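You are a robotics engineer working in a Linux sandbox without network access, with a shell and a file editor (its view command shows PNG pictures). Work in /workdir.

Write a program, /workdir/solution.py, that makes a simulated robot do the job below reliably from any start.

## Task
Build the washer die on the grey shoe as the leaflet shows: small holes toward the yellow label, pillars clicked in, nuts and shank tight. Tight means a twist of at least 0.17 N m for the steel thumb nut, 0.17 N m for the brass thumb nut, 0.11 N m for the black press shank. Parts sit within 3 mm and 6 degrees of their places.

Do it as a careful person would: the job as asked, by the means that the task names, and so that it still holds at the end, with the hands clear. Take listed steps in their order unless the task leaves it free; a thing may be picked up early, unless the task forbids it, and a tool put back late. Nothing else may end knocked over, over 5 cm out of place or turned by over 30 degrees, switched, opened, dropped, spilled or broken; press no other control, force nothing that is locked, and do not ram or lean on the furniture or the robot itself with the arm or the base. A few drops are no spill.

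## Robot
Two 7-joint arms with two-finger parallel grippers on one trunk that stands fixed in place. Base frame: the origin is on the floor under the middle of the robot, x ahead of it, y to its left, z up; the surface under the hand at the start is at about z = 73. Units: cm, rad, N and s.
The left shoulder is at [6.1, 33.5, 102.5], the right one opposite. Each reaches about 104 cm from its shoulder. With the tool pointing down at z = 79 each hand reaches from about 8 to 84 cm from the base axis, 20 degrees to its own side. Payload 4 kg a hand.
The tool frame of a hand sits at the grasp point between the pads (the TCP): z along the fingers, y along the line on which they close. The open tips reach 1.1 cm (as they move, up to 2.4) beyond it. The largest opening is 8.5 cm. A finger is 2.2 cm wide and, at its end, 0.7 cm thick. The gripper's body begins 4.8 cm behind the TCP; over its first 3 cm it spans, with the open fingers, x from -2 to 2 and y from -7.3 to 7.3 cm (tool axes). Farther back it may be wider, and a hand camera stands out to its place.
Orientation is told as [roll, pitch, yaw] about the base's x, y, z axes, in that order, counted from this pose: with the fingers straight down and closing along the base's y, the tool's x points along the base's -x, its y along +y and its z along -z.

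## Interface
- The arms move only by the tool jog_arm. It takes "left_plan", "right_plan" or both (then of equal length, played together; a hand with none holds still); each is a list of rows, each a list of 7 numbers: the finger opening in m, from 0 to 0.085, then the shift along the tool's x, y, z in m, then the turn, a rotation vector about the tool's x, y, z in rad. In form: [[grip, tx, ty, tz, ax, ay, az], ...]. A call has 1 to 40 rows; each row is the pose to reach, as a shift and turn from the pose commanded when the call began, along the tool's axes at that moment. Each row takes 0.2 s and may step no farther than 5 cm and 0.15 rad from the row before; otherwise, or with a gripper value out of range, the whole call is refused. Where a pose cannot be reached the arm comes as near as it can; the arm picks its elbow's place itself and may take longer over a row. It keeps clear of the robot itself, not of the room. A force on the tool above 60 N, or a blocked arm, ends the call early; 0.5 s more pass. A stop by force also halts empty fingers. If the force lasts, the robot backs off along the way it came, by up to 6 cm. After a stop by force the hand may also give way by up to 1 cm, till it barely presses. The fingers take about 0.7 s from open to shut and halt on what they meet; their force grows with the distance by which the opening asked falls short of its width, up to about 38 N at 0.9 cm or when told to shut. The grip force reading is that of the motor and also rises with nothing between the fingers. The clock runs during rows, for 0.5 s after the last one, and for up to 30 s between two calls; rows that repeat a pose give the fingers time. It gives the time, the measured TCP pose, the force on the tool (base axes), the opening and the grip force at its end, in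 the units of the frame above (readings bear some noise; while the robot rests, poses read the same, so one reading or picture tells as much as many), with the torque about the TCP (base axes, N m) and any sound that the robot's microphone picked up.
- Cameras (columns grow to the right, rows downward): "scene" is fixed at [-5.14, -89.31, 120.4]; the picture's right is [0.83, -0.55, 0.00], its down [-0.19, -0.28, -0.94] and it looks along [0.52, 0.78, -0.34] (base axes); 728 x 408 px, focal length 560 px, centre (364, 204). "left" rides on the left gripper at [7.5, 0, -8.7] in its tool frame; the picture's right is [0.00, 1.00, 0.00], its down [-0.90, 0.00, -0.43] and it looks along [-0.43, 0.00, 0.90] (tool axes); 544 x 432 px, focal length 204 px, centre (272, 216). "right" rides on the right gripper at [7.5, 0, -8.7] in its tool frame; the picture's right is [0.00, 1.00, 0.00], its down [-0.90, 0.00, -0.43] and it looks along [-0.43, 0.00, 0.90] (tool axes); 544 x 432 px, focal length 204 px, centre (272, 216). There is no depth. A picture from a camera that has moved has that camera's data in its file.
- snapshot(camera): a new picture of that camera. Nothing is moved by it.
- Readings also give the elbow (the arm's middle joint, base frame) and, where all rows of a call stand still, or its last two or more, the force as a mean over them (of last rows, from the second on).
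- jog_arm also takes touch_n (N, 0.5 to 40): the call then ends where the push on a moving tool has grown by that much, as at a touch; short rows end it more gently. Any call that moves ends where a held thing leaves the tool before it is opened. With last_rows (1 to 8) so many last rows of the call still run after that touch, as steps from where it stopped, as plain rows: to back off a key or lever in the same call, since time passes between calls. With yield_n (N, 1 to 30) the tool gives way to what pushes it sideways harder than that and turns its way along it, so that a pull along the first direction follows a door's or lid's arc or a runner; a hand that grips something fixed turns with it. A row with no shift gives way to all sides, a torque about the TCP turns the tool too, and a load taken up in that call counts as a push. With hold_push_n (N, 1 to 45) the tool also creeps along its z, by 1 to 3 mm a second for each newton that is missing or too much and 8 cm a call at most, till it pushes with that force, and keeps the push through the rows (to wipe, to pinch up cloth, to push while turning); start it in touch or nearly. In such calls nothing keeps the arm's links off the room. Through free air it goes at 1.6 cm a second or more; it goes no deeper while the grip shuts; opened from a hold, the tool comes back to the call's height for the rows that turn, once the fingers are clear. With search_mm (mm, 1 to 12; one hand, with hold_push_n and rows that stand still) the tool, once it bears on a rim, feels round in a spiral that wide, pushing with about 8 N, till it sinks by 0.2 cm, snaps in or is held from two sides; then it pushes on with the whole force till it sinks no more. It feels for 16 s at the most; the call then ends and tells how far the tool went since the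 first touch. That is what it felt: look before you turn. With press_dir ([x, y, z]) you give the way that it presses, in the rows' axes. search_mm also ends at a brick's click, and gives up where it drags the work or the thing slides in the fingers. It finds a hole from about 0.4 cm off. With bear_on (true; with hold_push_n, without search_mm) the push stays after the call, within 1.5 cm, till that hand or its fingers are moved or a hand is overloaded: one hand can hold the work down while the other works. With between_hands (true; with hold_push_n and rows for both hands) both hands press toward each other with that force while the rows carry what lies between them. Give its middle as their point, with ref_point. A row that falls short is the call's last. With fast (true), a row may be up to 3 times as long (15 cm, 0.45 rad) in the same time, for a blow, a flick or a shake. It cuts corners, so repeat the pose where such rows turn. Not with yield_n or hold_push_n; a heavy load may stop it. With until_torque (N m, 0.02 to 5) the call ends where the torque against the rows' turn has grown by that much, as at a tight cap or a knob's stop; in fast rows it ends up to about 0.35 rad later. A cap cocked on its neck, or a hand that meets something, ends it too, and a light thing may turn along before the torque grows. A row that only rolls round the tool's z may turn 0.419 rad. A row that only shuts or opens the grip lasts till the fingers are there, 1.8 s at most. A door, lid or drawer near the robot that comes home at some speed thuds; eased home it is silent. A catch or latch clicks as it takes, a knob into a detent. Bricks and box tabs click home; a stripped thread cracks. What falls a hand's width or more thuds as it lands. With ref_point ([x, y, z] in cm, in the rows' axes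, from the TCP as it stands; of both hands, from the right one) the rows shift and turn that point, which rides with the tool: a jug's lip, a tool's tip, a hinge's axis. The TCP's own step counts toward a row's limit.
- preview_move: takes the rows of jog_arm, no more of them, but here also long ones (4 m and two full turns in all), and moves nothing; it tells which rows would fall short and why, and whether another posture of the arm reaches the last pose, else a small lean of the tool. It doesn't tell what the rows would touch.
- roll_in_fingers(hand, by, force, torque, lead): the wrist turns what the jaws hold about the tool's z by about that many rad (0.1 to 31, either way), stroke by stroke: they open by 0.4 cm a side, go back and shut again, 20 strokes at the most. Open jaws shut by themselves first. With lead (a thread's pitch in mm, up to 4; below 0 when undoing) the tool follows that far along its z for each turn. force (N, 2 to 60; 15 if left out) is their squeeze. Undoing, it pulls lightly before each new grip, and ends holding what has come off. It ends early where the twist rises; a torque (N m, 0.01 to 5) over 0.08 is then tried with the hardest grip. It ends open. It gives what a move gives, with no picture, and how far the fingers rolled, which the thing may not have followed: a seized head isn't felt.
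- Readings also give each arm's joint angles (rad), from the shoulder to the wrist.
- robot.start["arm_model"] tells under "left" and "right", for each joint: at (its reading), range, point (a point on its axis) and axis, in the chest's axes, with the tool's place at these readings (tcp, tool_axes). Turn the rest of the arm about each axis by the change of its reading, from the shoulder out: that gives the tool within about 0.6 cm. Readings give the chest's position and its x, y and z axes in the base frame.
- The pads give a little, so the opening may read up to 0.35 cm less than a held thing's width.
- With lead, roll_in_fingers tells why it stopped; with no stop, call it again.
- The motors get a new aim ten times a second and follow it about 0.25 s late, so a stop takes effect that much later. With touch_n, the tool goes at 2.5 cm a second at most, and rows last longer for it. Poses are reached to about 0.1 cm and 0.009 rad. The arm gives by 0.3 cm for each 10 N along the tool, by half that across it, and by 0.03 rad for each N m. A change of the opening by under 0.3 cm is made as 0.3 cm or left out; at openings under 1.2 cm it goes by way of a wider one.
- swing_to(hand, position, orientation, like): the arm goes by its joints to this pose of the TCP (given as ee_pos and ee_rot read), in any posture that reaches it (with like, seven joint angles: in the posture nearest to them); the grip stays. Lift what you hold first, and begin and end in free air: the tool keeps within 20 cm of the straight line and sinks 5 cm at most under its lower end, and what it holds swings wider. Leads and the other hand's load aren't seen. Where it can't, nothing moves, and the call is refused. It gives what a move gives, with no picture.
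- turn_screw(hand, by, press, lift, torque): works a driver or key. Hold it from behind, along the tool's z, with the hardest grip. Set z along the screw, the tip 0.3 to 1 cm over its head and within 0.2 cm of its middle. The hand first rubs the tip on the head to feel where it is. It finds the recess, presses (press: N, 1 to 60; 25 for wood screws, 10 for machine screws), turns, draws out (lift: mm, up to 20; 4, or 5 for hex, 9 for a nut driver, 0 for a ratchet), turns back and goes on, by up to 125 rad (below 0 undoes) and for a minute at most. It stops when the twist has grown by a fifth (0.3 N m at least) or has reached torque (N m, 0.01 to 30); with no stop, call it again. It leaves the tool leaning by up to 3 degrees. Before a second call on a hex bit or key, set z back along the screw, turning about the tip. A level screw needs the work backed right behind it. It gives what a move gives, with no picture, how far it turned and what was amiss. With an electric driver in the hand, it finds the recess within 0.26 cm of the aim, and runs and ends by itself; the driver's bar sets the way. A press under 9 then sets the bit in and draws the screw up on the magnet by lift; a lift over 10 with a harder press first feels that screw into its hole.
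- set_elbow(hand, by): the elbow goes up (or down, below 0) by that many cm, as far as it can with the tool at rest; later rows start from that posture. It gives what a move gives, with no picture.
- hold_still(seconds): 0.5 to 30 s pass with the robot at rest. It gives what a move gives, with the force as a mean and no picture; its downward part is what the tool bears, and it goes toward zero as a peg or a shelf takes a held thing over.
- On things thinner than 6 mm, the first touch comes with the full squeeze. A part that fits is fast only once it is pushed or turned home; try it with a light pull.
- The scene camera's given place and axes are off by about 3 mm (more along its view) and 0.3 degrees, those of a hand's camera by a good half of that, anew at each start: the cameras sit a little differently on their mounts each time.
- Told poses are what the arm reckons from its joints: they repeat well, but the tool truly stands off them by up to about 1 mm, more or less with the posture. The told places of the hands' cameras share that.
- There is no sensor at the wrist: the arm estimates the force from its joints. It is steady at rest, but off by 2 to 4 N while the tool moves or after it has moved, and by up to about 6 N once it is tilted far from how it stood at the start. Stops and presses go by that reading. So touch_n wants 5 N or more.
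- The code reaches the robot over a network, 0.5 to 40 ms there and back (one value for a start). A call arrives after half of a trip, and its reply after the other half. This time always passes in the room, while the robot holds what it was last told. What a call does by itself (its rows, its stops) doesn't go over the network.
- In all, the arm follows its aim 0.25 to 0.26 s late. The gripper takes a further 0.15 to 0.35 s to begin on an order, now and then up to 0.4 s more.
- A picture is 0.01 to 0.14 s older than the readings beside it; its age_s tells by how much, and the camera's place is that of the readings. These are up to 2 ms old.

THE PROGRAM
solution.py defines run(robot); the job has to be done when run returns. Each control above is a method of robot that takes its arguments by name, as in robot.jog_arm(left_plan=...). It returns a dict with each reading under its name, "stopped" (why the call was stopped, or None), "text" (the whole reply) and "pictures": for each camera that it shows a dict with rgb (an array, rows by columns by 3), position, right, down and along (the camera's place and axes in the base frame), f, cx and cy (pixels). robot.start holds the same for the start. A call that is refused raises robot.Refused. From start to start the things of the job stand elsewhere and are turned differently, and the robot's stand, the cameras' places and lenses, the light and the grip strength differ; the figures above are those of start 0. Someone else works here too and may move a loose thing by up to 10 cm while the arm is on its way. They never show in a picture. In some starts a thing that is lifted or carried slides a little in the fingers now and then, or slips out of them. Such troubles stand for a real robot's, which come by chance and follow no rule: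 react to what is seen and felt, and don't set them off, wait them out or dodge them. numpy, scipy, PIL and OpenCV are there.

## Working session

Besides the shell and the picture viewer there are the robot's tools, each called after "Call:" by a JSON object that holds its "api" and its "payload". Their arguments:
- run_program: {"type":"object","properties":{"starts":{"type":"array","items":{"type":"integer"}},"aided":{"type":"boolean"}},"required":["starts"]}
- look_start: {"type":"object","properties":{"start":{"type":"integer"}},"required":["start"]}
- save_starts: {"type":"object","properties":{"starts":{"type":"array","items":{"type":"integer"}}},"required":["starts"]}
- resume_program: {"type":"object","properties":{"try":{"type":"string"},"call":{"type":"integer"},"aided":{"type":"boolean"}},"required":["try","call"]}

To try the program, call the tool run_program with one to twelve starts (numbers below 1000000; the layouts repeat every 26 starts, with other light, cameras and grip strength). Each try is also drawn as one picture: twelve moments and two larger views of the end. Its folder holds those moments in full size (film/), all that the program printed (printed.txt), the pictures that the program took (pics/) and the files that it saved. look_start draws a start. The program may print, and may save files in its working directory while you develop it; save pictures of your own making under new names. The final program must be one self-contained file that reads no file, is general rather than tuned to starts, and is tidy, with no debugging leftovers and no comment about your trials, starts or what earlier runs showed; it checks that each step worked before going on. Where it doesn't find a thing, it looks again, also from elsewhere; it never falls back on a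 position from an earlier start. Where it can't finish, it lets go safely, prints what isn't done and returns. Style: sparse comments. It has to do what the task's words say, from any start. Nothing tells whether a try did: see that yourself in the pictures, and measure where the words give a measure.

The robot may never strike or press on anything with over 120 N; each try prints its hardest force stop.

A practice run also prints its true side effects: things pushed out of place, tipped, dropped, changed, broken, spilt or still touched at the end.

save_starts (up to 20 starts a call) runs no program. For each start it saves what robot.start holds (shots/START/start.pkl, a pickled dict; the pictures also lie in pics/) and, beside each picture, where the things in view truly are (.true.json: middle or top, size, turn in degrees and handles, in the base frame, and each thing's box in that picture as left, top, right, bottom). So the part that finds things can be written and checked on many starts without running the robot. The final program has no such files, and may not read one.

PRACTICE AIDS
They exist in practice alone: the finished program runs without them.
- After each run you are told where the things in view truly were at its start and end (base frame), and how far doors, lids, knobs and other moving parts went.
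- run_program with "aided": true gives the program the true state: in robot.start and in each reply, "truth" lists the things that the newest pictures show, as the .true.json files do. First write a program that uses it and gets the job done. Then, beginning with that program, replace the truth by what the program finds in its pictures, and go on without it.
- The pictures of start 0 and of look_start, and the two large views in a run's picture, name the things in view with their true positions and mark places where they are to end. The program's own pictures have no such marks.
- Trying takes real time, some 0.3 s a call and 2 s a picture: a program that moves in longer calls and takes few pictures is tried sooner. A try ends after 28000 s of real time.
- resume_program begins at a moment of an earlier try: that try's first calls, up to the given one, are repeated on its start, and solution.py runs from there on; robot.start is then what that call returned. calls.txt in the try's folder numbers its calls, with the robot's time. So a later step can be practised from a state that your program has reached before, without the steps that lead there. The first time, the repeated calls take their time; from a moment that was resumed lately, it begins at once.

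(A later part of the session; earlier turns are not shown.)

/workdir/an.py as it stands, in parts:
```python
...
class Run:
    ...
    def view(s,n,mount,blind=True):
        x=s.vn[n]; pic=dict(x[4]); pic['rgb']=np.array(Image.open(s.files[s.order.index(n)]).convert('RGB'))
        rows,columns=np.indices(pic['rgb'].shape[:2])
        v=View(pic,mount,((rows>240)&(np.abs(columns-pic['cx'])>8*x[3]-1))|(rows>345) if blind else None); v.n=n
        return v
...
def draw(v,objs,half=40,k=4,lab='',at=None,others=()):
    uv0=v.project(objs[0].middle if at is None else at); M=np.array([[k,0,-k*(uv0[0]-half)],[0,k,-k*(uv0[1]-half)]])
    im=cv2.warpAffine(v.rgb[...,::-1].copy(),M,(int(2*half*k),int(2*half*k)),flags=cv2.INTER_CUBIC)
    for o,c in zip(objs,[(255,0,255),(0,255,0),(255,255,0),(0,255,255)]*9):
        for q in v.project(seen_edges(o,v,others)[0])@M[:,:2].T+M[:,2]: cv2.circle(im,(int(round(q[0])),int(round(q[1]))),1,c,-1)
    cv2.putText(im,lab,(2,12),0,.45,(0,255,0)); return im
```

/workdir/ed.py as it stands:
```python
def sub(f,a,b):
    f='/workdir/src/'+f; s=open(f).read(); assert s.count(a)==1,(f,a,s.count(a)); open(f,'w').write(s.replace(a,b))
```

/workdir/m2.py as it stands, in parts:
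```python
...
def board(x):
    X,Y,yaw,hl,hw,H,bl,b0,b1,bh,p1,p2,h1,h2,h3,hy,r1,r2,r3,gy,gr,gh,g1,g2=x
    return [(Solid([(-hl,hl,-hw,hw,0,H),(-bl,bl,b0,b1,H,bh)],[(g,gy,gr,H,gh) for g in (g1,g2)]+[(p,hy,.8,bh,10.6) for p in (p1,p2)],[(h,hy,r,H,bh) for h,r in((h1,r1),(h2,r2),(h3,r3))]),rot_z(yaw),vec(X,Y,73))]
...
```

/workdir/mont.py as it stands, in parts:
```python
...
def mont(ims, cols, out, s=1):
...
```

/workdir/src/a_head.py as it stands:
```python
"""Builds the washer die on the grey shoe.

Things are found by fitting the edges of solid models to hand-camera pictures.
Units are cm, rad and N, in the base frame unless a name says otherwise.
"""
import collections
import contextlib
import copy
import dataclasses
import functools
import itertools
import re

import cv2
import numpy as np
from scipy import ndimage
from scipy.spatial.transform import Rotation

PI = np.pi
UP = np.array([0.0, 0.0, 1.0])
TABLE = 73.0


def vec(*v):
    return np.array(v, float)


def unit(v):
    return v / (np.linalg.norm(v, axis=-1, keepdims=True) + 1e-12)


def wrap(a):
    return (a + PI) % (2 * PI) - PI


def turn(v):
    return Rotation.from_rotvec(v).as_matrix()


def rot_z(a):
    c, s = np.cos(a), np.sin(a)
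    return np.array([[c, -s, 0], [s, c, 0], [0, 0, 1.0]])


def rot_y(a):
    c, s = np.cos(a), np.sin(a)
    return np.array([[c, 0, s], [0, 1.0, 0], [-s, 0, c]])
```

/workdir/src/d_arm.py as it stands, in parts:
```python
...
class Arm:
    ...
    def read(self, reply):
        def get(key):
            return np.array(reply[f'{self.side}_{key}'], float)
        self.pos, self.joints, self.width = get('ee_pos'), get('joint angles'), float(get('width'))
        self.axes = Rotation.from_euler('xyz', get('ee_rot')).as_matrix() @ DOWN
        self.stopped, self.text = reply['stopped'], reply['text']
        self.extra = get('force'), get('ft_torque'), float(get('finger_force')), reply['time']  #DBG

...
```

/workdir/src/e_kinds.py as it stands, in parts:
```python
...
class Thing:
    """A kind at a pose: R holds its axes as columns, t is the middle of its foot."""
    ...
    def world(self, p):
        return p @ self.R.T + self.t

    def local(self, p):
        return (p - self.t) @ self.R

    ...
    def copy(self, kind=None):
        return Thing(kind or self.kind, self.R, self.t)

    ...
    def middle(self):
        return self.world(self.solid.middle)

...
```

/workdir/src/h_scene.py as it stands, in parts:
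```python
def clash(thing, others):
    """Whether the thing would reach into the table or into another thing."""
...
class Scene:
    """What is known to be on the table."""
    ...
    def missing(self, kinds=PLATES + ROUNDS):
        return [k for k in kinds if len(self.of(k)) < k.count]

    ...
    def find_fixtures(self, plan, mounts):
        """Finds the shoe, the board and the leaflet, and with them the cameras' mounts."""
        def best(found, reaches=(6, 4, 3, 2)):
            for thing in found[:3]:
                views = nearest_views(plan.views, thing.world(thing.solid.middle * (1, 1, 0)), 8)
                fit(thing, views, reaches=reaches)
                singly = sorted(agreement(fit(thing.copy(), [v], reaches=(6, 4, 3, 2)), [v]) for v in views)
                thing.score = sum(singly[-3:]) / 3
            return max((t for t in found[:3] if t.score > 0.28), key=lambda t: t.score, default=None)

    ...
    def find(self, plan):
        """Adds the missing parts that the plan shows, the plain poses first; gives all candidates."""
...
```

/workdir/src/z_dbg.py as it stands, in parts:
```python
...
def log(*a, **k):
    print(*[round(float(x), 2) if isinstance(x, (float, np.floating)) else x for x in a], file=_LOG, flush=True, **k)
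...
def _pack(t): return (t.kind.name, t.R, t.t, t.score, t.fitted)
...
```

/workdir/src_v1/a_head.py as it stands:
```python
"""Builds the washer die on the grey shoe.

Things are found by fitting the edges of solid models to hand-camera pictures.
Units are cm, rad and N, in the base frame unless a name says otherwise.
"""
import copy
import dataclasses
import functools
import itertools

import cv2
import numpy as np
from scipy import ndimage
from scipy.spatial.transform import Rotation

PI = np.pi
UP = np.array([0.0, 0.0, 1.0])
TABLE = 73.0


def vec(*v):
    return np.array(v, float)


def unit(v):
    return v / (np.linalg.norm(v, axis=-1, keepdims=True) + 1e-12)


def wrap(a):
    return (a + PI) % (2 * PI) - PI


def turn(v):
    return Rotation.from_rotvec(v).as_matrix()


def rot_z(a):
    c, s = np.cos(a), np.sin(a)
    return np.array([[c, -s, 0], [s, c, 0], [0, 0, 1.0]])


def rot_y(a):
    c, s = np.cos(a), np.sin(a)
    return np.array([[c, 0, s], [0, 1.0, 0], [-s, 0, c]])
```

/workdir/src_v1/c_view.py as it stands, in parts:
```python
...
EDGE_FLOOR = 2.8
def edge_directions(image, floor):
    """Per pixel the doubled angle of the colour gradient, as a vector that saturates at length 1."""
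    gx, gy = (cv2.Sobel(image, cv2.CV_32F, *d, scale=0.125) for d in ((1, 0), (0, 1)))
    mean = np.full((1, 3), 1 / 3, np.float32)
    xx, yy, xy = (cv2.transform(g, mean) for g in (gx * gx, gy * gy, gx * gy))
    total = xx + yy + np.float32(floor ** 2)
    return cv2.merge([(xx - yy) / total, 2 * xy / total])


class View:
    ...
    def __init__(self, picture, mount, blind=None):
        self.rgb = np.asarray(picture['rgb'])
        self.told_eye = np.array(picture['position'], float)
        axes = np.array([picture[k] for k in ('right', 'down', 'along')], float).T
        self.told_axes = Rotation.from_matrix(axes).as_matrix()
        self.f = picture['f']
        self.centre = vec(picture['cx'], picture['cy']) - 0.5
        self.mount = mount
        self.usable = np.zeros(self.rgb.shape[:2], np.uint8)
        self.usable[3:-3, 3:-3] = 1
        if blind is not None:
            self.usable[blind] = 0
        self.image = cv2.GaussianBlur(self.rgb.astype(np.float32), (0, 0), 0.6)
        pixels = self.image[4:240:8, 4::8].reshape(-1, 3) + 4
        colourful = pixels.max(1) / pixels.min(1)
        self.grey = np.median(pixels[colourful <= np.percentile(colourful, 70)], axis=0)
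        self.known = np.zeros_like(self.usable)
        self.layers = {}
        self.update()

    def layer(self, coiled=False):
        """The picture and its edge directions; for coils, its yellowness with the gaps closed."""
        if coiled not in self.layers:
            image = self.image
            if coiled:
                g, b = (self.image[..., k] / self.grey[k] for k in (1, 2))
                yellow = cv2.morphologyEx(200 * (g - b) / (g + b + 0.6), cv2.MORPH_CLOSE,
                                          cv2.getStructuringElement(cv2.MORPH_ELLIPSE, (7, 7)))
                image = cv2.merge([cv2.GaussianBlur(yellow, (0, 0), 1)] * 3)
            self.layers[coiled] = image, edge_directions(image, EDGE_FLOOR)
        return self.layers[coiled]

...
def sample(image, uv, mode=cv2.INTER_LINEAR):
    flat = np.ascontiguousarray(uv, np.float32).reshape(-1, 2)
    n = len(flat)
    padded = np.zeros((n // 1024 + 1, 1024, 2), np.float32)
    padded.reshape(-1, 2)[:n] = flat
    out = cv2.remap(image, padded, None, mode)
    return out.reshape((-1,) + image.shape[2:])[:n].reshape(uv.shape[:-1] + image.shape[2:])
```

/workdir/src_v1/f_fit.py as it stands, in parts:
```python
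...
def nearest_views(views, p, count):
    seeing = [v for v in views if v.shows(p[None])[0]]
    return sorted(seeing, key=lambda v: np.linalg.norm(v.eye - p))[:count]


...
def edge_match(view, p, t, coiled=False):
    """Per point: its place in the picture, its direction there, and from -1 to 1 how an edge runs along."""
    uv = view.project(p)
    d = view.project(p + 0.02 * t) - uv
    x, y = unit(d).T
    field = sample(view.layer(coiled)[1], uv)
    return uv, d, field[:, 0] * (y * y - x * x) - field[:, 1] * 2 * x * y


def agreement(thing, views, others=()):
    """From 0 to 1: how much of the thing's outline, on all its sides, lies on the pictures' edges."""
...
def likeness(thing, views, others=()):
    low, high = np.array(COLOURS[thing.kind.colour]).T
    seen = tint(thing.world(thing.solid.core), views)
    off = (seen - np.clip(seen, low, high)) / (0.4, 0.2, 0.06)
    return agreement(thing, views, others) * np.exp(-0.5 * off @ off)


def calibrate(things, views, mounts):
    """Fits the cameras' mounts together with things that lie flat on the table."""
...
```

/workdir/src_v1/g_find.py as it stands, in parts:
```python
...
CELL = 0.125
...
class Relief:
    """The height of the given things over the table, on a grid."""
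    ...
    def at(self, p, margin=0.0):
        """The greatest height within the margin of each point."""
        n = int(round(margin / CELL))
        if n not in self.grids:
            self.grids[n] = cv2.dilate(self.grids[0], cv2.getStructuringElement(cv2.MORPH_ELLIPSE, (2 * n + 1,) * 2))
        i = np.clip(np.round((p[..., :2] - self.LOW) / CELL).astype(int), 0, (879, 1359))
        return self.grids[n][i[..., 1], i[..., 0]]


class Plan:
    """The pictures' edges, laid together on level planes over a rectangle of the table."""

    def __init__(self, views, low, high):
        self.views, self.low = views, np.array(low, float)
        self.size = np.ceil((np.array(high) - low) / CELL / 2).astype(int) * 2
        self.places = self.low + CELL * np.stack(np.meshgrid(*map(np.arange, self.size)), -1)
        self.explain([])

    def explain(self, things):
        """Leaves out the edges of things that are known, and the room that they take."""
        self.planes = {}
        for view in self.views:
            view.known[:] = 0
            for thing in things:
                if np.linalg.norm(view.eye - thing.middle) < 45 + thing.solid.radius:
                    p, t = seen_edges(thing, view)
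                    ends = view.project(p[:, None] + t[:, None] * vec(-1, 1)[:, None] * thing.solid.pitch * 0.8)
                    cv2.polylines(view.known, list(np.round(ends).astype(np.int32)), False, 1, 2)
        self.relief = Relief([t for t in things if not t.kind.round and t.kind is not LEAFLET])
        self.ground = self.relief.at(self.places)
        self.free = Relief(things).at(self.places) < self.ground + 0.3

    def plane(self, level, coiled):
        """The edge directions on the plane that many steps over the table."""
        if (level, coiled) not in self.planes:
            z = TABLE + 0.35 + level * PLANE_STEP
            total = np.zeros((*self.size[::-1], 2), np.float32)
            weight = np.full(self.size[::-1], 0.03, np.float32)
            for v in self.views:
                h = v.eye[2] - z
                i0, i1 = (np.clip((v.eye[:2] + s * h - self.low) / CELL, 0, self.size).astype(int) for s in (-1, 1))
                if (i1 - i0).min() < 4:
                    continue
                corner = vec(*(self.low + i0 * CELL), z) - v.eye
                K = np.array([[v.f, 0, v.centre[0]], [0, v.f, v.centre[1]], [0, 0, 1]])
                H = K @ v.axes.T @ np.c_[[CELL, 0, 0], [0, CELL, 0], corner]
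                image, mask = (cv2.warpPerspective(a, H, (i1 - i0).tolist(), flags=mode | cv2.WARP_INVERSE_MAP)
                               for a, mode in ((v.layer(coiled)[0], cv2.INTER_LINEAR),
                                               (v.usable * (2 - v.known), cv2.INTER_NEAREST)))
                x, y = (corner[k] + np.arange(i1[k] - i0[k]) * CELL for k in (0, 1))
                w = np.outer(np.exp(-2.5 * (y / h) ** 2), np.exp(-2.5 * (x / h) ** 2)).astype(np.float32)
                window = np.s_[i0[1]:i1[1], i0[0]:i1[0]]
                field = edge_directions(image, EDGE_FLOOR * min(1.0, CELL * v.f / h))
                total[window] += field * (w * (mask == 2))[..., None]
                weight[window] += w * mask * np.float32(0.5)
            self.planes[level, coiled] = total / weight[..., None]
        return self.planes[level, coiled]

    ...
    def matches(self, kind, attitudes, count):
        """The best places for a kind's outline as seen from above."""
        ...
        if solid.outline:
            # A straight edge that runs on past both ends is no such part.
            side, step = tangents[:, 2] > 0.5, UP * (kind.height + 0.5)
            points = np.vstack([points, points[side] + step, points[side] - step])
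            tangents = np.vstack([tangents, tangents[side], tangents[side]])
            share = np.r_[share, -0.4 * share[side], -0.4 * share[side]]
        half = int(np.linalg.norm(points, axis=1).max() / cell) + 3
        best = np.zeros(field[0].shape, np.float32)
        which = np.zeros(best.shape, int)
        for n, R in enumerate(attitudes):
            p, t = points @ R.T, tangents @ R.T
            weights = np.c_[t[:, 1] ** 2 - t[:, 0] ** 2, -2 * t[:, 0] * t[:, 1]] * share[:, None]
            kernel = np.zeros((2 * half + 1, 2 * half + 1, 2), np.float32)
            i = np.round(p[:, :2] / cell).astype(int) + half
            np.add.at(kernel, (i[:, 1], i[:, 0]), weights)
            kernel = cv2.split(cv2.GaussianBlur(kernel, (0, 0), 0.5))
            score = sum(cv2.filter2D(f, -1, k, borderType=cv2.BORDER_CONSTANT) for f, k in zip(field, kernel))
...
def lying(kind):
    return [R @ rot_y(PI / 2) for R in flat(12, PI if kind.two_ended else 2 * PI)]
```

```bash
cd /workdir
tail -40 exp3.py; ls runs | tr '\n' ' '; cat an.py; cat t4.py; cat mock.py
```

```text
import numpy as np
def run(robot):
    s='left'
    def show(tag,r):
        print(tag,r[s+'_ee_pos'],r[s+'_ee_rot'],'F',r[s+'_force'],'T',r[s+'_ft_torque'],r['stopped'] or '')
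        return r
    def jog(tag,rows,g=0,**o): return show(tag,robot.jog_arm(**{s+'_plan':[[g,*[v/100 for v in r[:3]],*r[3:]] for r in rows]},**o))
    last=0
    for k in range(9):
        rows=[[0,0,0,0.035*v,0,0] for v in (1,1,-1,-1)*3+(0,0)]
        r=jog('rock',rows,hold_push_n=18)
        z=r[s+'_ee_pos'][2]
        if z<82.1 or abs(z-last)<0.02: break
        last=z
    r=robot.snapshot(camera=s)
    print([(t['name'],t['centre'],t['tilt'],t['yaw']) for t in r['truth'] if 'bush' in t['name'] or 'punch plate' in t['name'] or 'pillar' in t['name']])
002_start1 003_start0 004_start0 005_start0 006_start1 006_start10 006_start11 006_start12 006_start2 006_start3 006_start4 006_start5 006_start6 006_start7 006_start8 006_start9 007_start0 008_start0 009_start0 009_start1 009_start8 009_start9 010_start0 010_start1 010_start10 010_start11 010_start12 010_start2 010_start3 010_start4 010_start5 010_start6 010_start7 010_start9 011_start5 012_start5 013_start5 import sys,glob,pickle,time
for f in sorted(glob.glob('/workdir/src/[a-y]*.py'))+['/workdir/src/z_dbg.py']: exec(compile(open(f).read(),f,'exec'))
from mont import mont
from PIL import Image
NM={'steel die plate':DIE,'small die ring':SMALL_RING,'large die ring':LARGE_RING,'blue stripper plate':STRIPPER,'long punch plate':HOLDER,'green spacer plate':SPACER,'red top plate':TOP,'small round punch':SMALL_PUNCH,'large round punch':LARGE_PUNCH,'yellow die spring':SPRING,'brass guide bush':BUSH,'steel thumb nut':STEEL_NUT,'brass thumb nut':BRASS_NUT,'guide pillar':PILLAR,'black press shank':SHANK,'press shank':SHANK}
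class Run:
    def __init__(s,name):
        s.dir=f'/workdir/runs/{name}'; s.notes=read_notes(s.dir); s.vn={x[1]:x for x in s.notes if x[0]=='view'}
        s.files=sorted(glob.glob(s.dir+'/pics/*.png'),key=lambda f:int(os.path.basename(f).split('_')[0])); s.files=[f for f in s.files if not os.path.basename(f).startswith('000')]
        s.order=sorted(s.vn)
    def view(s,n,mount,blind=True):
        x=s.vn[n]; pic=dict(x[4]); pic['rgb']=np.array(Image.open(s.files[s.order.index(n)]).convert('RGB'))
        rows,columns=np.indices(pic['rgb'].shape[:2])
        v=View(pic,mount,((rows>240)&(np.abs(columns-pic['cx'])>8*x[3]-1))|(rows>345) if blind else None); v.n=n
        return v
    def truth(s,n,thing):
        T=[t for t in s.vn[n][5] or [] if NM.get(t['name']) is thing.kind]
        return min(T,key=lambda t:np.linalg.norm(t['centre']-thing.middle)) if T else None
def draw(v,objs,half=40,k=4,lab='',at=None,others=()):
    uv0=v.project(objs[0].middle if at is None else at); M=np.array([[k,0,-k*(uv0[0]-half)],[0,k,-k*(uv0[1]-half)]])
    im=cv2.warpAffine(v.rgb[...,::-1].copy(),M,(int(2*half*k),int(2*half*k)),flags=cv2.INTER_CUBIC)
    for o,c in zip(objs,[(255,0,255),(0,255,0),(255,255,0),(0,255,255)]*9):
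        for q in v.project(seen_edges(o,v,others)[0])@M[:,:2].T+M[:,2]: cv2.circle(im,(int(round(q[0])),int(round(q[1]))),1,c,-1)
    cv2.putText(im,lab,(2,12),0,.45,(0,255,0)); return im
from t1 import *
for s in map(int,sys.argv[1:]):
    V,M=views(s); T=truth(s); t0=time.time(); P=Plan(V,(22,-64),(101,58)); print('START',s)
    S=Scene(); ok=S.find_fixtures(P); calibrate(S.things[:2],V,M); S.find(P)
    print(ok,'missing',[k.name for k in S.missing()],f'[{time.time()-t0:.1f}s]')
    ims=[]
    for x in S.things:
        m=[t for t in T if NM[t['name']] is x.kind and np.linalg.norm(x.middle[:2]-t['centre'][:2])<.6]
        if m:
            t=m[0]; T.remove(t); e=x.middle-t['centre']; dy=0 if x.kind.round else (np.degrees(x.yaw)-t['yaw']+180)%360-180
            if abs(e).max()>.2 or x.score<.42 or abs(np.degrees(x.tilt)-t['tilt'])>4 or (abs(dy)>1 and x.kind is not TOP): print('   ',x,'err',e.round(2),'tilt',t['tilt'],'dyaw %.1f'%dy)
        elif x.kind.round and x.kind is not PILLAR: ims.append(draw(nearest_views(V,x.middle,2)[-1],[x],25,3,f'{s} {x.kind.name[:9]} {x.score:.2f}'))
    print('   unmatched truth',[(t['name'],t['centre'],t['tilt']) for t in T])
    pickle.dump(([(x.kind.name,x.R,x.t) for x in S.things],M,ims),open(f'v/scene{s}.pkl','wb'))
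import sys,glob,pickle,time
for f in sorted(glob.glob('/workdir/src/[a-y]*.py'))+['/workdir/src/z_dbg.py']: exec(compile(open(f).read(),f,'exec'))
K={k.name:k for k in PLATES+ROUNDS+(SHOE,BOARD,LEAFLET)}
class Mock:
    class Refused(Exception): pass
    def __init__(s,start):
        s.start=start; s.st=dict(start); s.st['text']=''; s.kin={x:Kinematics(start,x) for x in ('left','right')}
        s.P={x:(np.array(start[x+'_ee_pos'],float),Rotation.from_euler('xyz',start[x+'_ee_rot']).as_matrix()@DOWN) for x in s.kin}
        s.hold=0; s.n=0
    def put(s,x,p,R,q=None):
        s.n+=1
        s.P[x]=p,R; s.st[x+'_ee_pos']=p; s.st[x+'_ee_rot']=Rotation.from_matrix(R@DOWN).as_euler('xyz')
        q0=np.array(s.st[x+'_joint angles']) if q is None else np.array(q)
        q=s.kin[x].polish(s.kin[x].polish(q0,p,R),p,R)
        if not s.kin[x].within(q) or not s.kin[x].reaches(p,R): print('   !! joint/ reach',x,p,q)
        s.st[x+'_joint angles']=q; return dict(s.st)
    def swing_to(s,hand,position,orientation,like): return s.put(hand,np.array(position),Rotation.from_euler('xyz',orientation).as_matrix()@DOWN,like)
    def jog_arm(s,left_plan=None,right_plan=None,**o):
        x='left' if left_plan else 'right'; rows=np.array(left_plan or right_plan); p,R=s.P[x]
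        d=np.diff(np.vstack([np.zeros(7),rows]),axis=0)
        assert len(rows)<=40 and np.linalg.norm(d[:,1:4],axis=1).max()<=.05 and np.linalg.norm(d[:,4:],axis=1).max()<=.15
        r=rows[-1]; s.st[x+'_width']=max(r[0]*100,s.hold if r[0]==0 else 0)
        s.st['text']='snap' if o.get('hold_push_n') else ''
        if o.get('touch_n') and r[0]==0 and not s.hold: r[1:4]*=.5
        return s.put(x,p+R@r[1:4]*100,R@turn(r[4:]))
    def roll_in_fingers(s,hand,**o): r=dict(s.st); r['text']='fingers rolled: 40 rose to the torque'; return r
    def snapshot(s,camera):
        p,R=s.P[camera]
        return {'pictures':{camera:dict(rgb=np.full((432,544,3),128,np.uint8),position=p+R@CAMERA,right=R@vec(0,1,0),down=R@vec(-.9,0,-.43),along=R@vec(-.43,0,.9),f=204,cx=272,cy=216)}}
def trace(*a): pass
def note_view(*a): pass
def checkpoint(*a): pass
_log=log
def log(*a,**k):
    if a[0] in('MOVE','TROUBLE','LOST','look failed'): _log(f'{time.time()-_T0:.0f}s',*a,**k)
def probe(*a): pass
def note(*a): pass
def mk(s):
    R=Mock(pickle.load(open(f'shots/{s}/start.pkl','rb'))); job=Job(R)
    L,M0,_=pickle.load(open(f'v/scene{s}.pkl','rb')); S=job.scene
    S.things=[Thing(K[n],r,t) for n,r,t in L]; S.shoe,S.board=S.things[:2]
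    def loc(m): R.hold=m.grasp.width; return True
    job.locate=loc; job.search=lambda *a: None; job.survey=lambda: None; job.sits=lambda *a: True; job.regard=lambda *a: 0
    job.active=job.arms[1]
    return R,job
if __name__=='__main__':
  for s in map(int,sys.argv[1:]):
    R,job=mk(s); print('START',s,job.scene.shoe,[k.name for k in job.scene.missing()])
    for a in job.arms: job.park(a)
    while 1:
        try: job.build(); break
        except Stuck as e:
            print('   STUCK',e); job.active.load=None
            next(x for st in job.steps for x in st if not x.done).done=True
    job.clear_away()
    print('calls',R.n)
```

```bash
cd /workdir && grep -n "search_mm" runs/01[123]*/log.txt runs/00[78]*/printed.txt 2>/dev/null | cut -c1-420 | head -12; grep -c "slipped" runs/009*/log.txt runs/010*/log.txt; grep -h "hold_push_n': 18" runs/013*/log.txt | cut -c1-300 | head -20
```

```text
runs/009_start0/log.txt:0
runs/009_start1/log.txt:0
runs/009_start8/log.txt:0
runs/009_start9/log.txt:0
runs/010_start0/log.txt:0
runs/010_start1/log.txt:0
runs/010_start10/log.txt:0
runs/010_start11/log.txt:0
runs/010_start12/log.txt:0
runs/010_start2/log.txt:1
runs/010_start3/log.txt:3
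runs/010_start4/log.txt:0
runs/010_start5/log.txt:1
runs/010_start6/log.txt:0
runs/010_start7/log.txt:1
runs/010_start9/log.txt:0grep: runs/013*/log.txt: No such file or directory
```

```bash
cd /workdir && ls runs/012_start5 runs/013_start5 | head -20; cut -c1-200 runs/013_start5/printed.txt | head -14; grep -rn "search_mm" exp2.py | head -5; grep -h -i "search\|felt\|spiral" runs/00[78]_start0/printed.txt | cut -c1-400 | head -12
```

```text
runs/012_start5:
calls.txt
film
film.png
pics
printed.txt
solution.py

runs/013_start5:
calls.txt
film
film.png
pics
printed.txt
solution.py
rock [57.26, 8.92, 84.38] [0.007, -0.001, -1.571] F [-4.7, 3.5, 14.4] T [-0.32, 0.21, -0.08] 
rock [57.24, 8.91, 84.21] [0.014, -0.002, -1.571] F [-2.6, 2.7, 13.4] T [-0.23, 0.14, 0.03] 
rock [57.23, 8.91, 84.01] [0.012, -0.002, -1.571] F [-3.5, 2.6, 13.5] T [-0.33, 0.14, -0.08] 
rock [57.24, 8.92, 83.85] [0.015, -0.001, -1.571] F [-3.1, 1.1, 12.6] T [0.12, 0.04, -0.09] 
rock [57.26, 8.9, 83.63] [0.009, -0.003, -1.571] F [-3.2, 2.1, 13.3] T [-0.16, 0.25, -0.09] 
rock [57.25, 8.9, 83.43] [0.012, -0.002, -1.571] F [-3.4, 2.1, 13.1] T [-0.02, 0.09, 0.0] 
rock [57.24, 8.91, 83.25] [0.012, -0.003, -1.571] F [-3.8, 1.6, 13.3] T [0.13, 0.12, -0.07] 
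rock [57.24, 8.91, 83.06] [0.012, 0.0, -1.571] F [-3.6, 1.6, 12.7] T [-0.17, 0.3, -0.13] 
rock [57.25, 8.9, 82.87] [0.016, -0.002, -1.571] F [-4.1, 2.8, 13.4] T [-0.25, 0.14, -0.01] 
[('long punch plate', [57.2, 9.0, 82.8], 1, -90.0), ('brass guide bush', [57.2, 1.0, 81.2], 0, -89.0), ('brass guide bush', [57.2, 17.0, 81.2], 0, 6.0), ('guide pillar', [57.2, 17.0, 78.6], 0, -75.0)]
```

```bash
cd /workdir && grep -c "" runs/010_start*/log.txt; for s in 1 4 6 11 12; do tail -1 runs/010_start$s/log.txt | cut -c1-160; done; free -m
```

```text
runs/010_start0/log.txt:1128
runs/010_start1/log.txt:110
runs/010_start10/log.txt:1473
runs/010_start11/log.txt:98
runs/010_start12/log.txt:103
runs/010_start2/log.txt:3077
runs/010_start3/log.txt:1558
runs/010_start4/log.txt:113
runs/010_start5/log.txt:1172
runs/010_start6/log.txt:99
runs/010_start7/log.txt:1420
runs/010_start9/log.txt:1062
    #109 look left [ 79.41  55.07 100.86]
    #112 look left [ 86.08  48.05 103.67]
    #98 328s r swing  [ 75.87 -48.    93.54] F [-0.1  1.5 -1.4] T [-0.18  0.1  -0.02] w 8.53 t 219 
    #97 306s r swing  [ 83.88 -31.98  92.44] F [-0.5  1.2  3.8] T [-0.24  0.18 -0.09] w 8.51 t 204 
    #102 355s r swing  [ 33.96 -46.05 100.02] F [ 1.8 -0.9 -0.5] T [0.26 0.05 0.03] w 8.53 t 211 
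               total        used        free      shared  buff/cache   available
Mem:            3984         281        3773          13         108        3703
Swap:              0           0           0
```

```bash
cd /workdir && ls *.py | tr '\n' ' '; grep -n "search_mm" *.py | cut -c1-220 | head; grep -rh -i "first touch\|sank\|sunk" runs/00[2-9]*/printed.txt runs/009*/log.txt | cut -c1-420 | head -14
```

```text
a1.py a10.py a11.py a12.py a13.py a14.py a15.py a16.py a17.py a18.py a19.py a2.py a3.py a4.py a5.py a6.py a7.py a8.py a9.py an.py build.py dv.py ed.py exp1.py exp2.py exp3.py geo.py kin0.py lib0.py m1.py m2.py m3.py m4.py meas.py mock.py mont.py solution.py solution_010.py t1.py t2.py t3.py t4.py t5.py t6.py t7.py t8.py t9.py solution_010.py:1925:    log(f'    #{_N[0]} {time.time()-_T0:.0f}s', arm.side[0], name[:5], {k: v for k, v in args.items() if k in ('touch_n', 'hold_push_n', 'search_mm', 'by', 'torque', 'lead')} or '', arm.pos, 'F', arm
    #143 456s r jog_a {'hold_push_n': 10, 'search_mm': 4} [57.96 -1.03 78.8 ] F [3.2 0.7 1.5] w 2.44 37.8 the right tool went since the first touch: [-0.17, -0.08, -0.38] | stopped in row 3 (right hand): it sank and bears again, or is held from two sides; the commanded pose is now the measured one
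    #164 532s r jog_a {'hold_push_n': 10, 'search_mm': 4} [55.63 -0.8  78.97] F [ 4.   1.3 -0.3] w 1.57 37.7 the right tool went since the first touch: [-0.16, 0.17, -0.38] | stopped in row 3 (right hand): it sank and bears again, or is held from two sides; the commanded pose is now the measured one
    #186 637s l jog_a {'hold_push_n': 10, 'search_mm': 4} [57.16 -0.9  79.38] F [ 2.2 -0.1 -1.2] w 5.4 38.1 the left tool went since the first touch: [-0.11, 0.06, -0.02] | stopped in row 3 (left hand): it sank and bears again, or is held from two sides; the commanded pose is now the measured one
    #189 683s l jog_a {'hold_push_n': 10, 'search_mm': 4} [57.26 -1.02 79.08] F [ 0.4 -0.2 -1.2] w 5.4 38.3 the left tool went since the first touch: [0.09, -0.1, -0.29] | stopped in row 3 (left hand): it sank and bears again, or is held from two sides; the commanded pose is now the measured one
    #192 717s l jog_a {'hold_push_n': 10, 'search_mm': 4} [57.24 -1.   79.04] F [ 2.5 -1.1 -0.8] w 5.4 37.3 the left tool went since the first touch: [-0.01, 0.02, -0.04] | stopped in row 3 (left hand): it sank and bears again, or is held from two sides; the commanded pose is now the measured one
    #195 787s l jog_a {'hold_push_n': 10, 'search_mm': 4} [57.23 -0.9  78.83] F [0.7 0.2 7.5] w 5.4 38.1 the left tool went since the first touch: [-0.03, 0.08, -0.19]
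    #215 887s r jog_a {'hold_push_n': 10, 'search_mm': 4} [57.11  3.04 80.68] F [ 4.2 -1.8  5.8] w 2.41 38.0 the right tool went since the first touch: [-0.02, 0.02, -0.18]
    #252 1314s r jog_a {'hold_push_n': 10, 'search_mm': 4} [57.16 -4.98 80.75] F [ 5.7 -1.8  4.8] w 2.32 38.3 the right tool went since the first touch: [-0.04, 0.01, -0.13]
    #400 2147s l jog_a {'hold_push_n': 10, 'search_mm': 4} [57.14 -0.92 83.11] F [ 2.3 -1.4 -2.1] w 5.4 37.8 the left tool went since the first touch: [-0.11, 0.01, -0.18] | stopped in row 3 (left hand): it sank and bears again, or is held from two sides; the commanded pose is now the measured one
    #403 2237s l jog_a {'hold_push_n': 10, 'search_mm': 4} [57.25 -0.84 82.95] F [ -5.1 -11.1   5.7] w 5.4 37.8 the left tool went since the first touch: [0.09, 0.06, -0.15]
    #406 2288s l jog_a {'hold_push_n': 10, 'search_mm': 4} [57.11 -0.87 82.94] F [ 1.6 -0.7 -2.3] w 5.4 38.0 the left tool went since the first touch: [-0.13, 0.0, 0.0] | stopped in row 3 (left hand): it sank and bears again, or is held from two sides; the commanded pose is now the measured one
    #409 2339s l jog_a {'hold_push_n': 10, 'search_mm': 4} [57.23 -0.87 82.92] F [ 0.   0.1 -2.9] w 5.4 37.7 the left tool went since the first touch: [0.09, -0.02, 0.0] | stopped in row 3 (left hand): it sank and bears again, or is held from two sides; the commanded pose is now the measured one
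    #202 656s r jog_a {'hold_push_n': 10, 'search_mm': 4} [60.86 -0.93 78.87] F [ 0.2  0.7 -1.5] w 1.59 42.9 the right tool went since the first touch: [-0.05, -0.02, -0.47] | stopped in row 3 (right hand): it sank and bears again, or is held from two sides; the commanded pose is now the measured one
    #257 834s r jog_a {'hold_push_n': 10, 'search_mm': 4} [62.23  3.07 80.83] F [ 1.1  2.  -2.3] w 2.32 43.2 the right tool went since the first touch: [-0.02, 0.01, -0.05] | stopped in row 3 (right hand): it sank and bears again, or is held from two sides; the commanded pose is now the measured one
```

```bash
cd /workdir && cp -r src src_010 && cat > e1.py <<'E'
from ed import sub
sub('c_view.py','''    mean = np.full((1, 3), 1 / 3, np.float32)
''','''    channels = gx.size // (gx.shape[0] * gx.shape[1])
    mean = np.full((1, channels), 1 / channels, np.float32)
''')
sub('c_view.py','''        self.rgb = np.asarray(picture['rgb'])
''','''        self.image = cv2.GaussianBlur(np.asarray(picture['rgb'], np.uint8), (0, 0), 0.6)
''')
sub('c_view.py','np.zeros(self.rgb.shape[:2], np.uint8)','np.zeros(self.image.shape[:2], np.uint8)')
sub('c_view.py','''        self.image = cv2.GaussianBlur(self.rgb.astype(np.float32), (0, 0), 0.6)
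        pixels = self.image[4:240:8, 4::8].reshape(-1, 3) + 4
''','''        pixels = self.image[4:240:8, 4::8].reshape(-1, 3) + 4.0
''')
sub('c_view.py','''        """The picture and its edge directions; for coils, its yellowness with the gaps closed."""''',
'''        """The picture and its edge directions, as bytes; for coils, its yellowness with the gaps closed."""''')
sub('c_view.py','''                image = cv2.merge([cv2.GaussianBlur(yellow, (0, 0), 1)] * 3)
            self.layers[coiled] = image, edge_directions(image, EDGE_FLOOR)
''','''                image = np.clip(cv2.GaussianBlur(yellow, (0, 0), 1) + 75, 0, 255).astype(np.uint8)[..., None]
            self.layers[coiled] = image, (127 * edge_directions(image, EDGE_FLOOR) + 128.5).astype(np.uint8)
''')
sub('c_view.py','''    out = cv2.remap(image, padded, None, mode)
''','''    out = cv2.remap(image, padded, None, mode).astype(np.float32)
''')
sub('f_fit.py','''    field = sample(view.layer(coiled)[1], uv)
''','''    field = (sample(view.layer(coiled)[1], uv) - 128) / 127
''')
sub('g_find.py','''            self.planes[level, coiled] = total / weight[..., None]''','''            self.planes[level, coiled] = (total / weight[..., None]).astype(np.float16)''')
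sub('g_find.py','''        self.places = self.low + CELL * np.stack(np.meshgrid(*map(np.arange, self.size)), -1)
''','')
sub('g_find.py','''        self.ground = self.relief.at(self.places)
        self.free = Relief(things).at(self.places) < self.ground + 0.3
''','''        self.ground = self.relief.patch(self.low, self.size)
        self.free = Relief(things).patch(self.low, self.size) < self.ground + 0.3
''')
sub('g_find.py','''        return self.grids[n][i[..., 1], i[..., 0]]
''','''        return self.grids[n][i[..., 1], i[..., 0]]

    def patch(self, low, size):
        i, j = np.round((low - self.LOW) / CELL).astype(int)
        return self.grids[0][j:j + size[1], i:i + size[0]].copy()
''')
sub('g_find.py','.astype(int)\n        field = np.zeros','.astype(np.int8)\n        field = np.zeros')
sub('g_find.py','which = np.zeros(best.shape, int)','which = np.zeros(best.shape, np.uint8)')
sub('a_head.py','''PI = np.pi
''','''cv2.setNumThreads(1)

PI = np.pi
''')
s=open('an.py').read().replace("v.n=n\n","v.n=n; v.rgb=pic['rgb'] if RGB else None\n").replace("class Run:","RGB=True\nclass Run:")
open('an.py','w').write(s)
E
python3 e1.py && cat > b1.py <<'E'
# replay of the survey's detection on the pictures of a run
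import an,resource
from an import *
an.RGB=False
def survey(name,verbose=True):
    r=Run(name); M={'left':np.zeros(6),'right':np.zeros(6)}; mounts=list(M.values())
    L=open(r.dir+'/log.txt').read().split('\n')
    def upto(tag):
        n=0
        for l in L:
            if l.startswith(tag): return n
            if l.startswith('    #'): n=int(l.split()[0][1:])
        return n
    n1,n2=upto('fixtures'),upto('mounts')
    V=[r.view(n,M[r.vn[n][2]]) for n in r.order if n<=n2 and r.order.index(n)<len(r.files)]
    S=Scene(); ok=S.find_fixtures(Plan([v for v in V if v.n<=n1],*AREA),mounts)
    calibrate([S.shoe,S.board],V,mounts); found=S.find(Plan(V,*AREA))
    calibrate([t for t in S.things if t.level and t.score>.55 or t is S.shoe],V,mounts)
    return r,S,V,found,M
if __name__=='__main__':
  for name in sys.argv[1:]:
    t0=time.time(); r,S,V,found,M=survey(name)
    print(name,len(V),'views',f'{time.time()-t0:.0f}s','rss',resource.getrusage(0).ru_maxrss//1024,'missing',[k.name for k in S.missing()])
    print('  ',' '.join(f'{t.kind.name.split()[0][:2]}{t.kind.name.split()[-1][:3]}:{t.score:.2f}' for t in S.things))
E
python3 b1.py 010_start0 010_start10; grep -A24 SCENE runs/010_start0/log.txt | sed 's/.* s //' | tr '\n' ' ' | cut -c1-200
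```

```text
010_start0 45 views 57s rss 244 missing []
   shsho:0.63 boboa:0.68 lelea:0.97 gupil:0.56 gupil:0.54 topla:0.84 pupla:0.81 sppla:0.81 stpla:0.80 dipla:0.72 brnut:0.83 dispr:0.78 stnut:0.75 gubus:0.73 larin:0.73 dispr:0.73 brnut:0.71 gubus:0.68 smrin:0.67 stnut:0.55 prsha:0.63 lapun:0.50 smpun:0.49
010_start10 45 views 58s rss 376 missing ['press shank']
   shsho:0.59 boboa:0.72 lelea:0.89 gupil:0.58 gupil:0.62 topla:0.87 stpla:0.79 pupla:0.77 dipla:0.76 sppla:0.66 dispr:0.87 brnut:0.85 stnut:0.81 larin:0.78 smrin:0.78 gubus:0.74 brnut:0.69 gubus:0.68 stnut:0.61 dispr:0.77 lapun:0.47 smpun:0.40
SCENE 0.63> 0.68> 0.97> 0.56> 0.54> 0.84> 0.81> 0.81> 0.80> 0.72> 0.83> 0.78> 0.76> 0.73> 0.73> 0.73> 0.71> 0.68> 0.67> 0.54> 0.63> 0.53> 0.51>   checkpoint 121 
```

```bash
cd /workdir && cat > b2.py <<'E'
from b1 import *
r,S,V,found,M=survey('010_start10')
pickle.dump(([an._pack(t) for t in S.things],M),open('v/s10.pkl','wb'))
print(S.board)
for t in found:
    if t.kind is SHANK and np.linalg.norm(t.middle[:2]-(76.3,-33.9))<5: print(t,S.board.local(t.middle),clash(t,S.things))
P=Plan(V,*AREA); P.explain(S.things)
c=P.matches(SHANK,lying(SHANK),40)
print([(i,t) for i,t in enumerate(c) if np.linalg.norm(t.middle[:2]-(76.3,-33.9))<4])
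B=S.board
for y in (10.2,10.7,11.2):
  R=B.R@rot_z(PI/2)@rot_y(PI/2); t=Thing(SHANK,R,B.world(vec(13.37,y,2.1))-R@SHANK.solid.middle)
  W=nearest_views(V,t.middle,5); fit(t,W,S.things,(4,3,2,1.5)); print(t,B.local(t.middle),likeness(t,W,S.things),agreement(t,W,S.things),clash(t,S.things))
an.RGB=True
mont([draw(r.view(v.n,v.mount),[t],30,5,str(v.n),others=S.things) for v in W],3)
E
cat mont.py; python3 b2.py
```

```text
import sys, cv2, numpy as np
def mont(ims, cols, out, s=1):
    ims=[cv2.imread(i) if isinstance(i,str) else i for i in ims]
    h=max(i.shape[0] for i in ims); w=max(i.shape[1] for i in ims)
    rows=(len(ims)+cols-1)//cols
    M=np.zeros((rows*h,cols*w,3),np.uint8)
    for k,i in enumerate(ims):
        M[k//cols*h:k//cols*h+i.shape[0],k%cols*w:k%cols*w+i.shape[1]]=i
    if s!=1: M=cv2.resize(M,None,fx=s,fy=s,interpolation=cv2.INTER_CUBIC if s>1 else cv2.INTER_AREA)
    cv2.imwrite(out,M)
if __name__=='__main__':
    mont(sys.argv[4:],int(sys.argv[2]),sys.argv[1],float(sys.argv[3]))
<board [ 66.22 -20.48  74.35] tilt 0 yaw -90.0 s 0.72>
[(27, <press shank [ 76.31 -34.19  74.2 ] tilt 90 yaw -180.0 s 0.00>)]
<press shank [ 76.3 -33.9  75.1] tilt 90 yaw 163.7 s 0.00> [13.41 10.07  2.1 ] 0.5964401034949764 0.5964401034949764 False
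<press shank [ 76.46 -33.9   75.1 ] tilt 90 yaw 163.9 s 0.00> [13.41 10.23  2.1 ] 0.5329930063928887 0.5329930063928887 False
<press shank [ 77.07 -33.89  75.1 ] tilt 90 yaw 163.9 s 0.00> [13.41 10.84  2.1 ] 0.2262180508148314 0.2262180508148314 FalseTraceback (most recent call last):
  File "/workdir/b2.py", line 15, in <module>
    mont([draw(r.view(v.n,v.mount),[t],30,5,str(v.n),others=S.things) for v in W],3)
    ~~~~^^^^^^^^^^^^^^^^^^^^^^^^^^^^^^^^^^^^^^^^^^^^^^^^^^^^^^^^^^^^^^^^^^^^^^^^^^^^
TypeError: mont() missing 1 required positional argument: 'out'
```

```bash
cd /workdir && grep -B2 -A4 "hold_push_n" runs/010_start0/log.txt | cut -c1-150 | head -36; grep -n -B8 -A3 "feel 3 " runs/010_start5/log.txt | cut -c1-150 | tail -24
```

```text
    #194 1502s r jog_a {'touch_n': 6} [58.16 -1.   78.78] F [2.1 1.1 0.9] T [-0.1   0.35 -0.04] w 0.0 t 431 stopped in row 13 (right hand): touch
    #195 1507s r jog_a {'touch_n': 6} [58.13 -0.97 78.77] F [2.2 0.6 0.7] T [-0.07  0.48 -0.08] w 0.0 t 433 stopped in row 3 (right hand): touch
    #196 1516s r jog_a {'hold_push_n': 12} [58.21 -0.93 78.75] F [-0.5 -0.5 10.9] T [-0.28  0.58 -0.1 ] w 0.0 t 435 
    #197 1519s r jog_a  [58.1  -0.99 79.92] F [ 3.6  0.9 -1.3] T [-0.1   0.76  0.04] w 0.0 t 436 
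    #198 1524s r jog_a {'touch_n': 6} [58.15 -0.98 78.77] F [ 1.6 -0.6  3. ] T [ 0.2   0.68 -0.06] w 0.0 t 438 
  pushed -0.03 -0.03
    #199 1527s r jog_a  [58.08 -1.05 81.97] F [ 2.  -0.4  0.2] T [ 0.3   0.54 -0.04] w 0.0 t 440 
--
    #227 1607s r jog_a {'touch_n': 6} [55.81 -0.94 78.76] F [2.7 0.2 2.2] T [0.17 0.6  0.  ] w 0.0 t 486 stopped in row 13 (right hand): touch
    #228 1613s r jog_a {'touch_n': 6} [55.83 -0.94 78.76] F [3.2 0.5 2.5] T [ 0.13  0.75 -0.08] w 0.0 t 488 stopped in row 3 (right hand): touch
    #229 1624s r jog_a {'hold_push_n': 12} [55.84 -0.92 78.75] F [ 0.3 -1.  12.6] T [ 0.17  0.69 -0.12] w 0.0 t 490 
    #230 1628s r jog_a  [55.82 -0.97 80.09] F [2.3 0.3 0.8] T [ 0.25  0.5  -0.04] w 0.0 t 492 
    #231 1635s r jog_a {'touch_n': 6} [55.84 -0.94 78.78] F [ 3.5  0.3 -0.7] T [-0.1   0.69  0.  ] w 0.0 t 494 stopped in row 9 (right hand): touch
    #232 1640s r jog_a {'touch_n': 6} [55.84 -0.91 78.78] F [ 2.7  0.9 -0.6] T [-0.18  0.43 -0.07] w 0.0 t 496 stopped in row 3 (right hand): touch
  pushed -0.04 -0.02
--
    #365 2610s r jog_a {'touch_n': 6} [57.21  7.04 86.09] F [ 4.1  1.  -0.3] T [0.04 0.66 0.09] w 0.0 t 1102 stopped in row 13 (right hand): touch
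    #366 2613s r jog_a {'touch_n': 6} [57.25  7.09 86.09] F [2.9 1.1 0.2] T [ 0.07  0.7  -0.12] w 0.0 t 1104 stopped in row 3 (right hand): touch
    #367 2618s r jog_a {'hold_push_n': 45} [57.3   7.12 85.97] F [-10.6  -8.3  44.8] T [-0.41  0.84  0.11] w 0.0 t 1106 heard: snap
    #368 2621s r jog_a  [57.24  6.95 87.39] F [ 2.9  0.8 -0.6] T [-0.05  0.73 -0.09] w 0.0 t 1108 
    #369 2626s r jog_a {'touch_n': 6} [57.22  6.97 85.96] F [ 2.1 -0.7 -1.3] T [0.16 0.62 0.  ] w 0.0 t 1111 stopped in row 10 (right hand): touch
    #370 2630s r jog_a {'touch_n': 6} [57.21  6.98 85.96] F [ 2.5 -0.4 -1.3] T [0.09 0.66 0.01] w 0.0 t 1112 stopped in row 3 (right hand): touch
  pushed 0.09 -0.04
--
    #397 2717s r jog_a {'touch_n': 6} [57.2  -8.96 86.11] F [2.9 0.8 2.1] T [0.   0.68 0.05] w 0.0 t 1161 stopped in row 12 (right hand): touch
    #398 2720s r jog_a {'touch_n': 6} [57.25 -8.93 86.11] F [2.8 1.  2.5] T [-0.03  0.59 -0.1 ] w 0.0 t 1163 stopped in row 4 (right hand): touch
    #399 2725s r jog_a {'hold_push_n': 45} [57.34 -8.89 85.98] F [-7.6 -6.8 45.9] T [0.07 1.08 0.04] w 0.0 t 1165 heard: snap
    #400 2729s r jog_a  [57.21 -8.98 88.08] F [ 2.7  1.9 -0.3] T [-0.03  0.53  0.12] w 0.0 t 1167 
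    #401 2734s r jog_a {'touch_n': 6} [57.19 -8.98 85.97] F [1.4 0.6 2.8] T [-0.02  0.43  0.02] w 0.0 t 1170 stopped in row 13 (right hand): touch
    #402 2737s r jog_a {'touch_n': 6} [57.2  -8.95 85.97] F [1.6 0.9 2.2] T [-0.02  0.31 -0.07] w 0.0 t 1172 stopped in row 3 (right hand): touch
  pushed 0.11 -0.03
231-    #172 1471s l jog_a  [58.11  9.05 79.35] F [-0.4  0.1  6.4] T [-0.03  0.44  0.16] w 2.48 t 397 
232-  feel 0 left 1.2 xy [-0.01  0.01] yaw 0.09
233-    #173 1475s l jog_a  [58.13  9.04 79.33] F [-0.8  1.5  4.5] T [-0.24  0.32  0.12] w 2.48 t 399 
234-  feel 1 left 1.18 xy [ 0.01 -0.  ] yaw 0.2
235-    #174 1480s l jog_a  [58.17  8.99 79.34] F [-0.2  1.7  6.3] T [-0.2   0.23  0.03] w 2.48 t 401 
236-  feel 2 left 1.19 xy [ 0.05 -0.05] yaw 0.2
237-    #175 1485s l jog_a  [58.19  9.13 79.31] F [0.  1.5 6.6] T [-0.06  0.34  0.04] w 2.48 t 404 
238:  feel 3 left 1.16 xy [0.07 0.09] yaw 0.2
239-    #176 1489s l jog_a  [58.1   9.04 79.29] F [-0.8  2.   4.1] T [-0.21  0.18 -0.01] w 2.48 t 406 
240-  feel 4 left 1.14 xy [-0.02 -0.  ] yaw 0.2
241-    #177 1494s l jog_a  [58.17  8.96 79.32] F [-0.7  2.1  4.4] T [-0.33  0.27  0.05] w 2.48 t 408 
--
793-  feel 1 left 2.9 xy [0.08 0.01] yaw -0.1
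794-    #550 3395s l jog_a  [57.24  8.96 84.88] F [-1.3  0.1  4.1] T [-0.08  0.26  0.15] w 5.4 t 1492 
795-    #551 look left [57.01 16.74 93.77]
796-  held: moved 0.04 [ 0.01 -0.03  0.  ] spin [-0.   -0.    0.05] score 0.72
797-  feel 2 left 2.9 xy [ 0.03 -0.  ] yaw 0.01
798-    #552 3411s l jog_a  [57.28  8.99 84.87] F [-2.5 -0.4  3.6] T [0.   0.14 0.23] w 5.4 t 1495 
799-    #553 look left [57.04 16.77 93.77]
800-  held: moved 0.05 [ 0.02 -0.04  0.  ] spin [-0.   -0.    0.05] score 0.73
801:  feel 3 left 2.89 xy [0.07 0.03] yaw 0.01
802-    #554 3424s l jog_a  [57.23  8.99 84.87] F [ 2.6 -1.8  0.8] T [-0.01  0.25  0.16] w 5.4 t 1498 
803-    #555 look left [56.98 16.77 93.77]
804-  held: moved 0.04 [ 0.02 -0.02  0.  ] spin [-0.   -0.   -0.07] score 0.73
```

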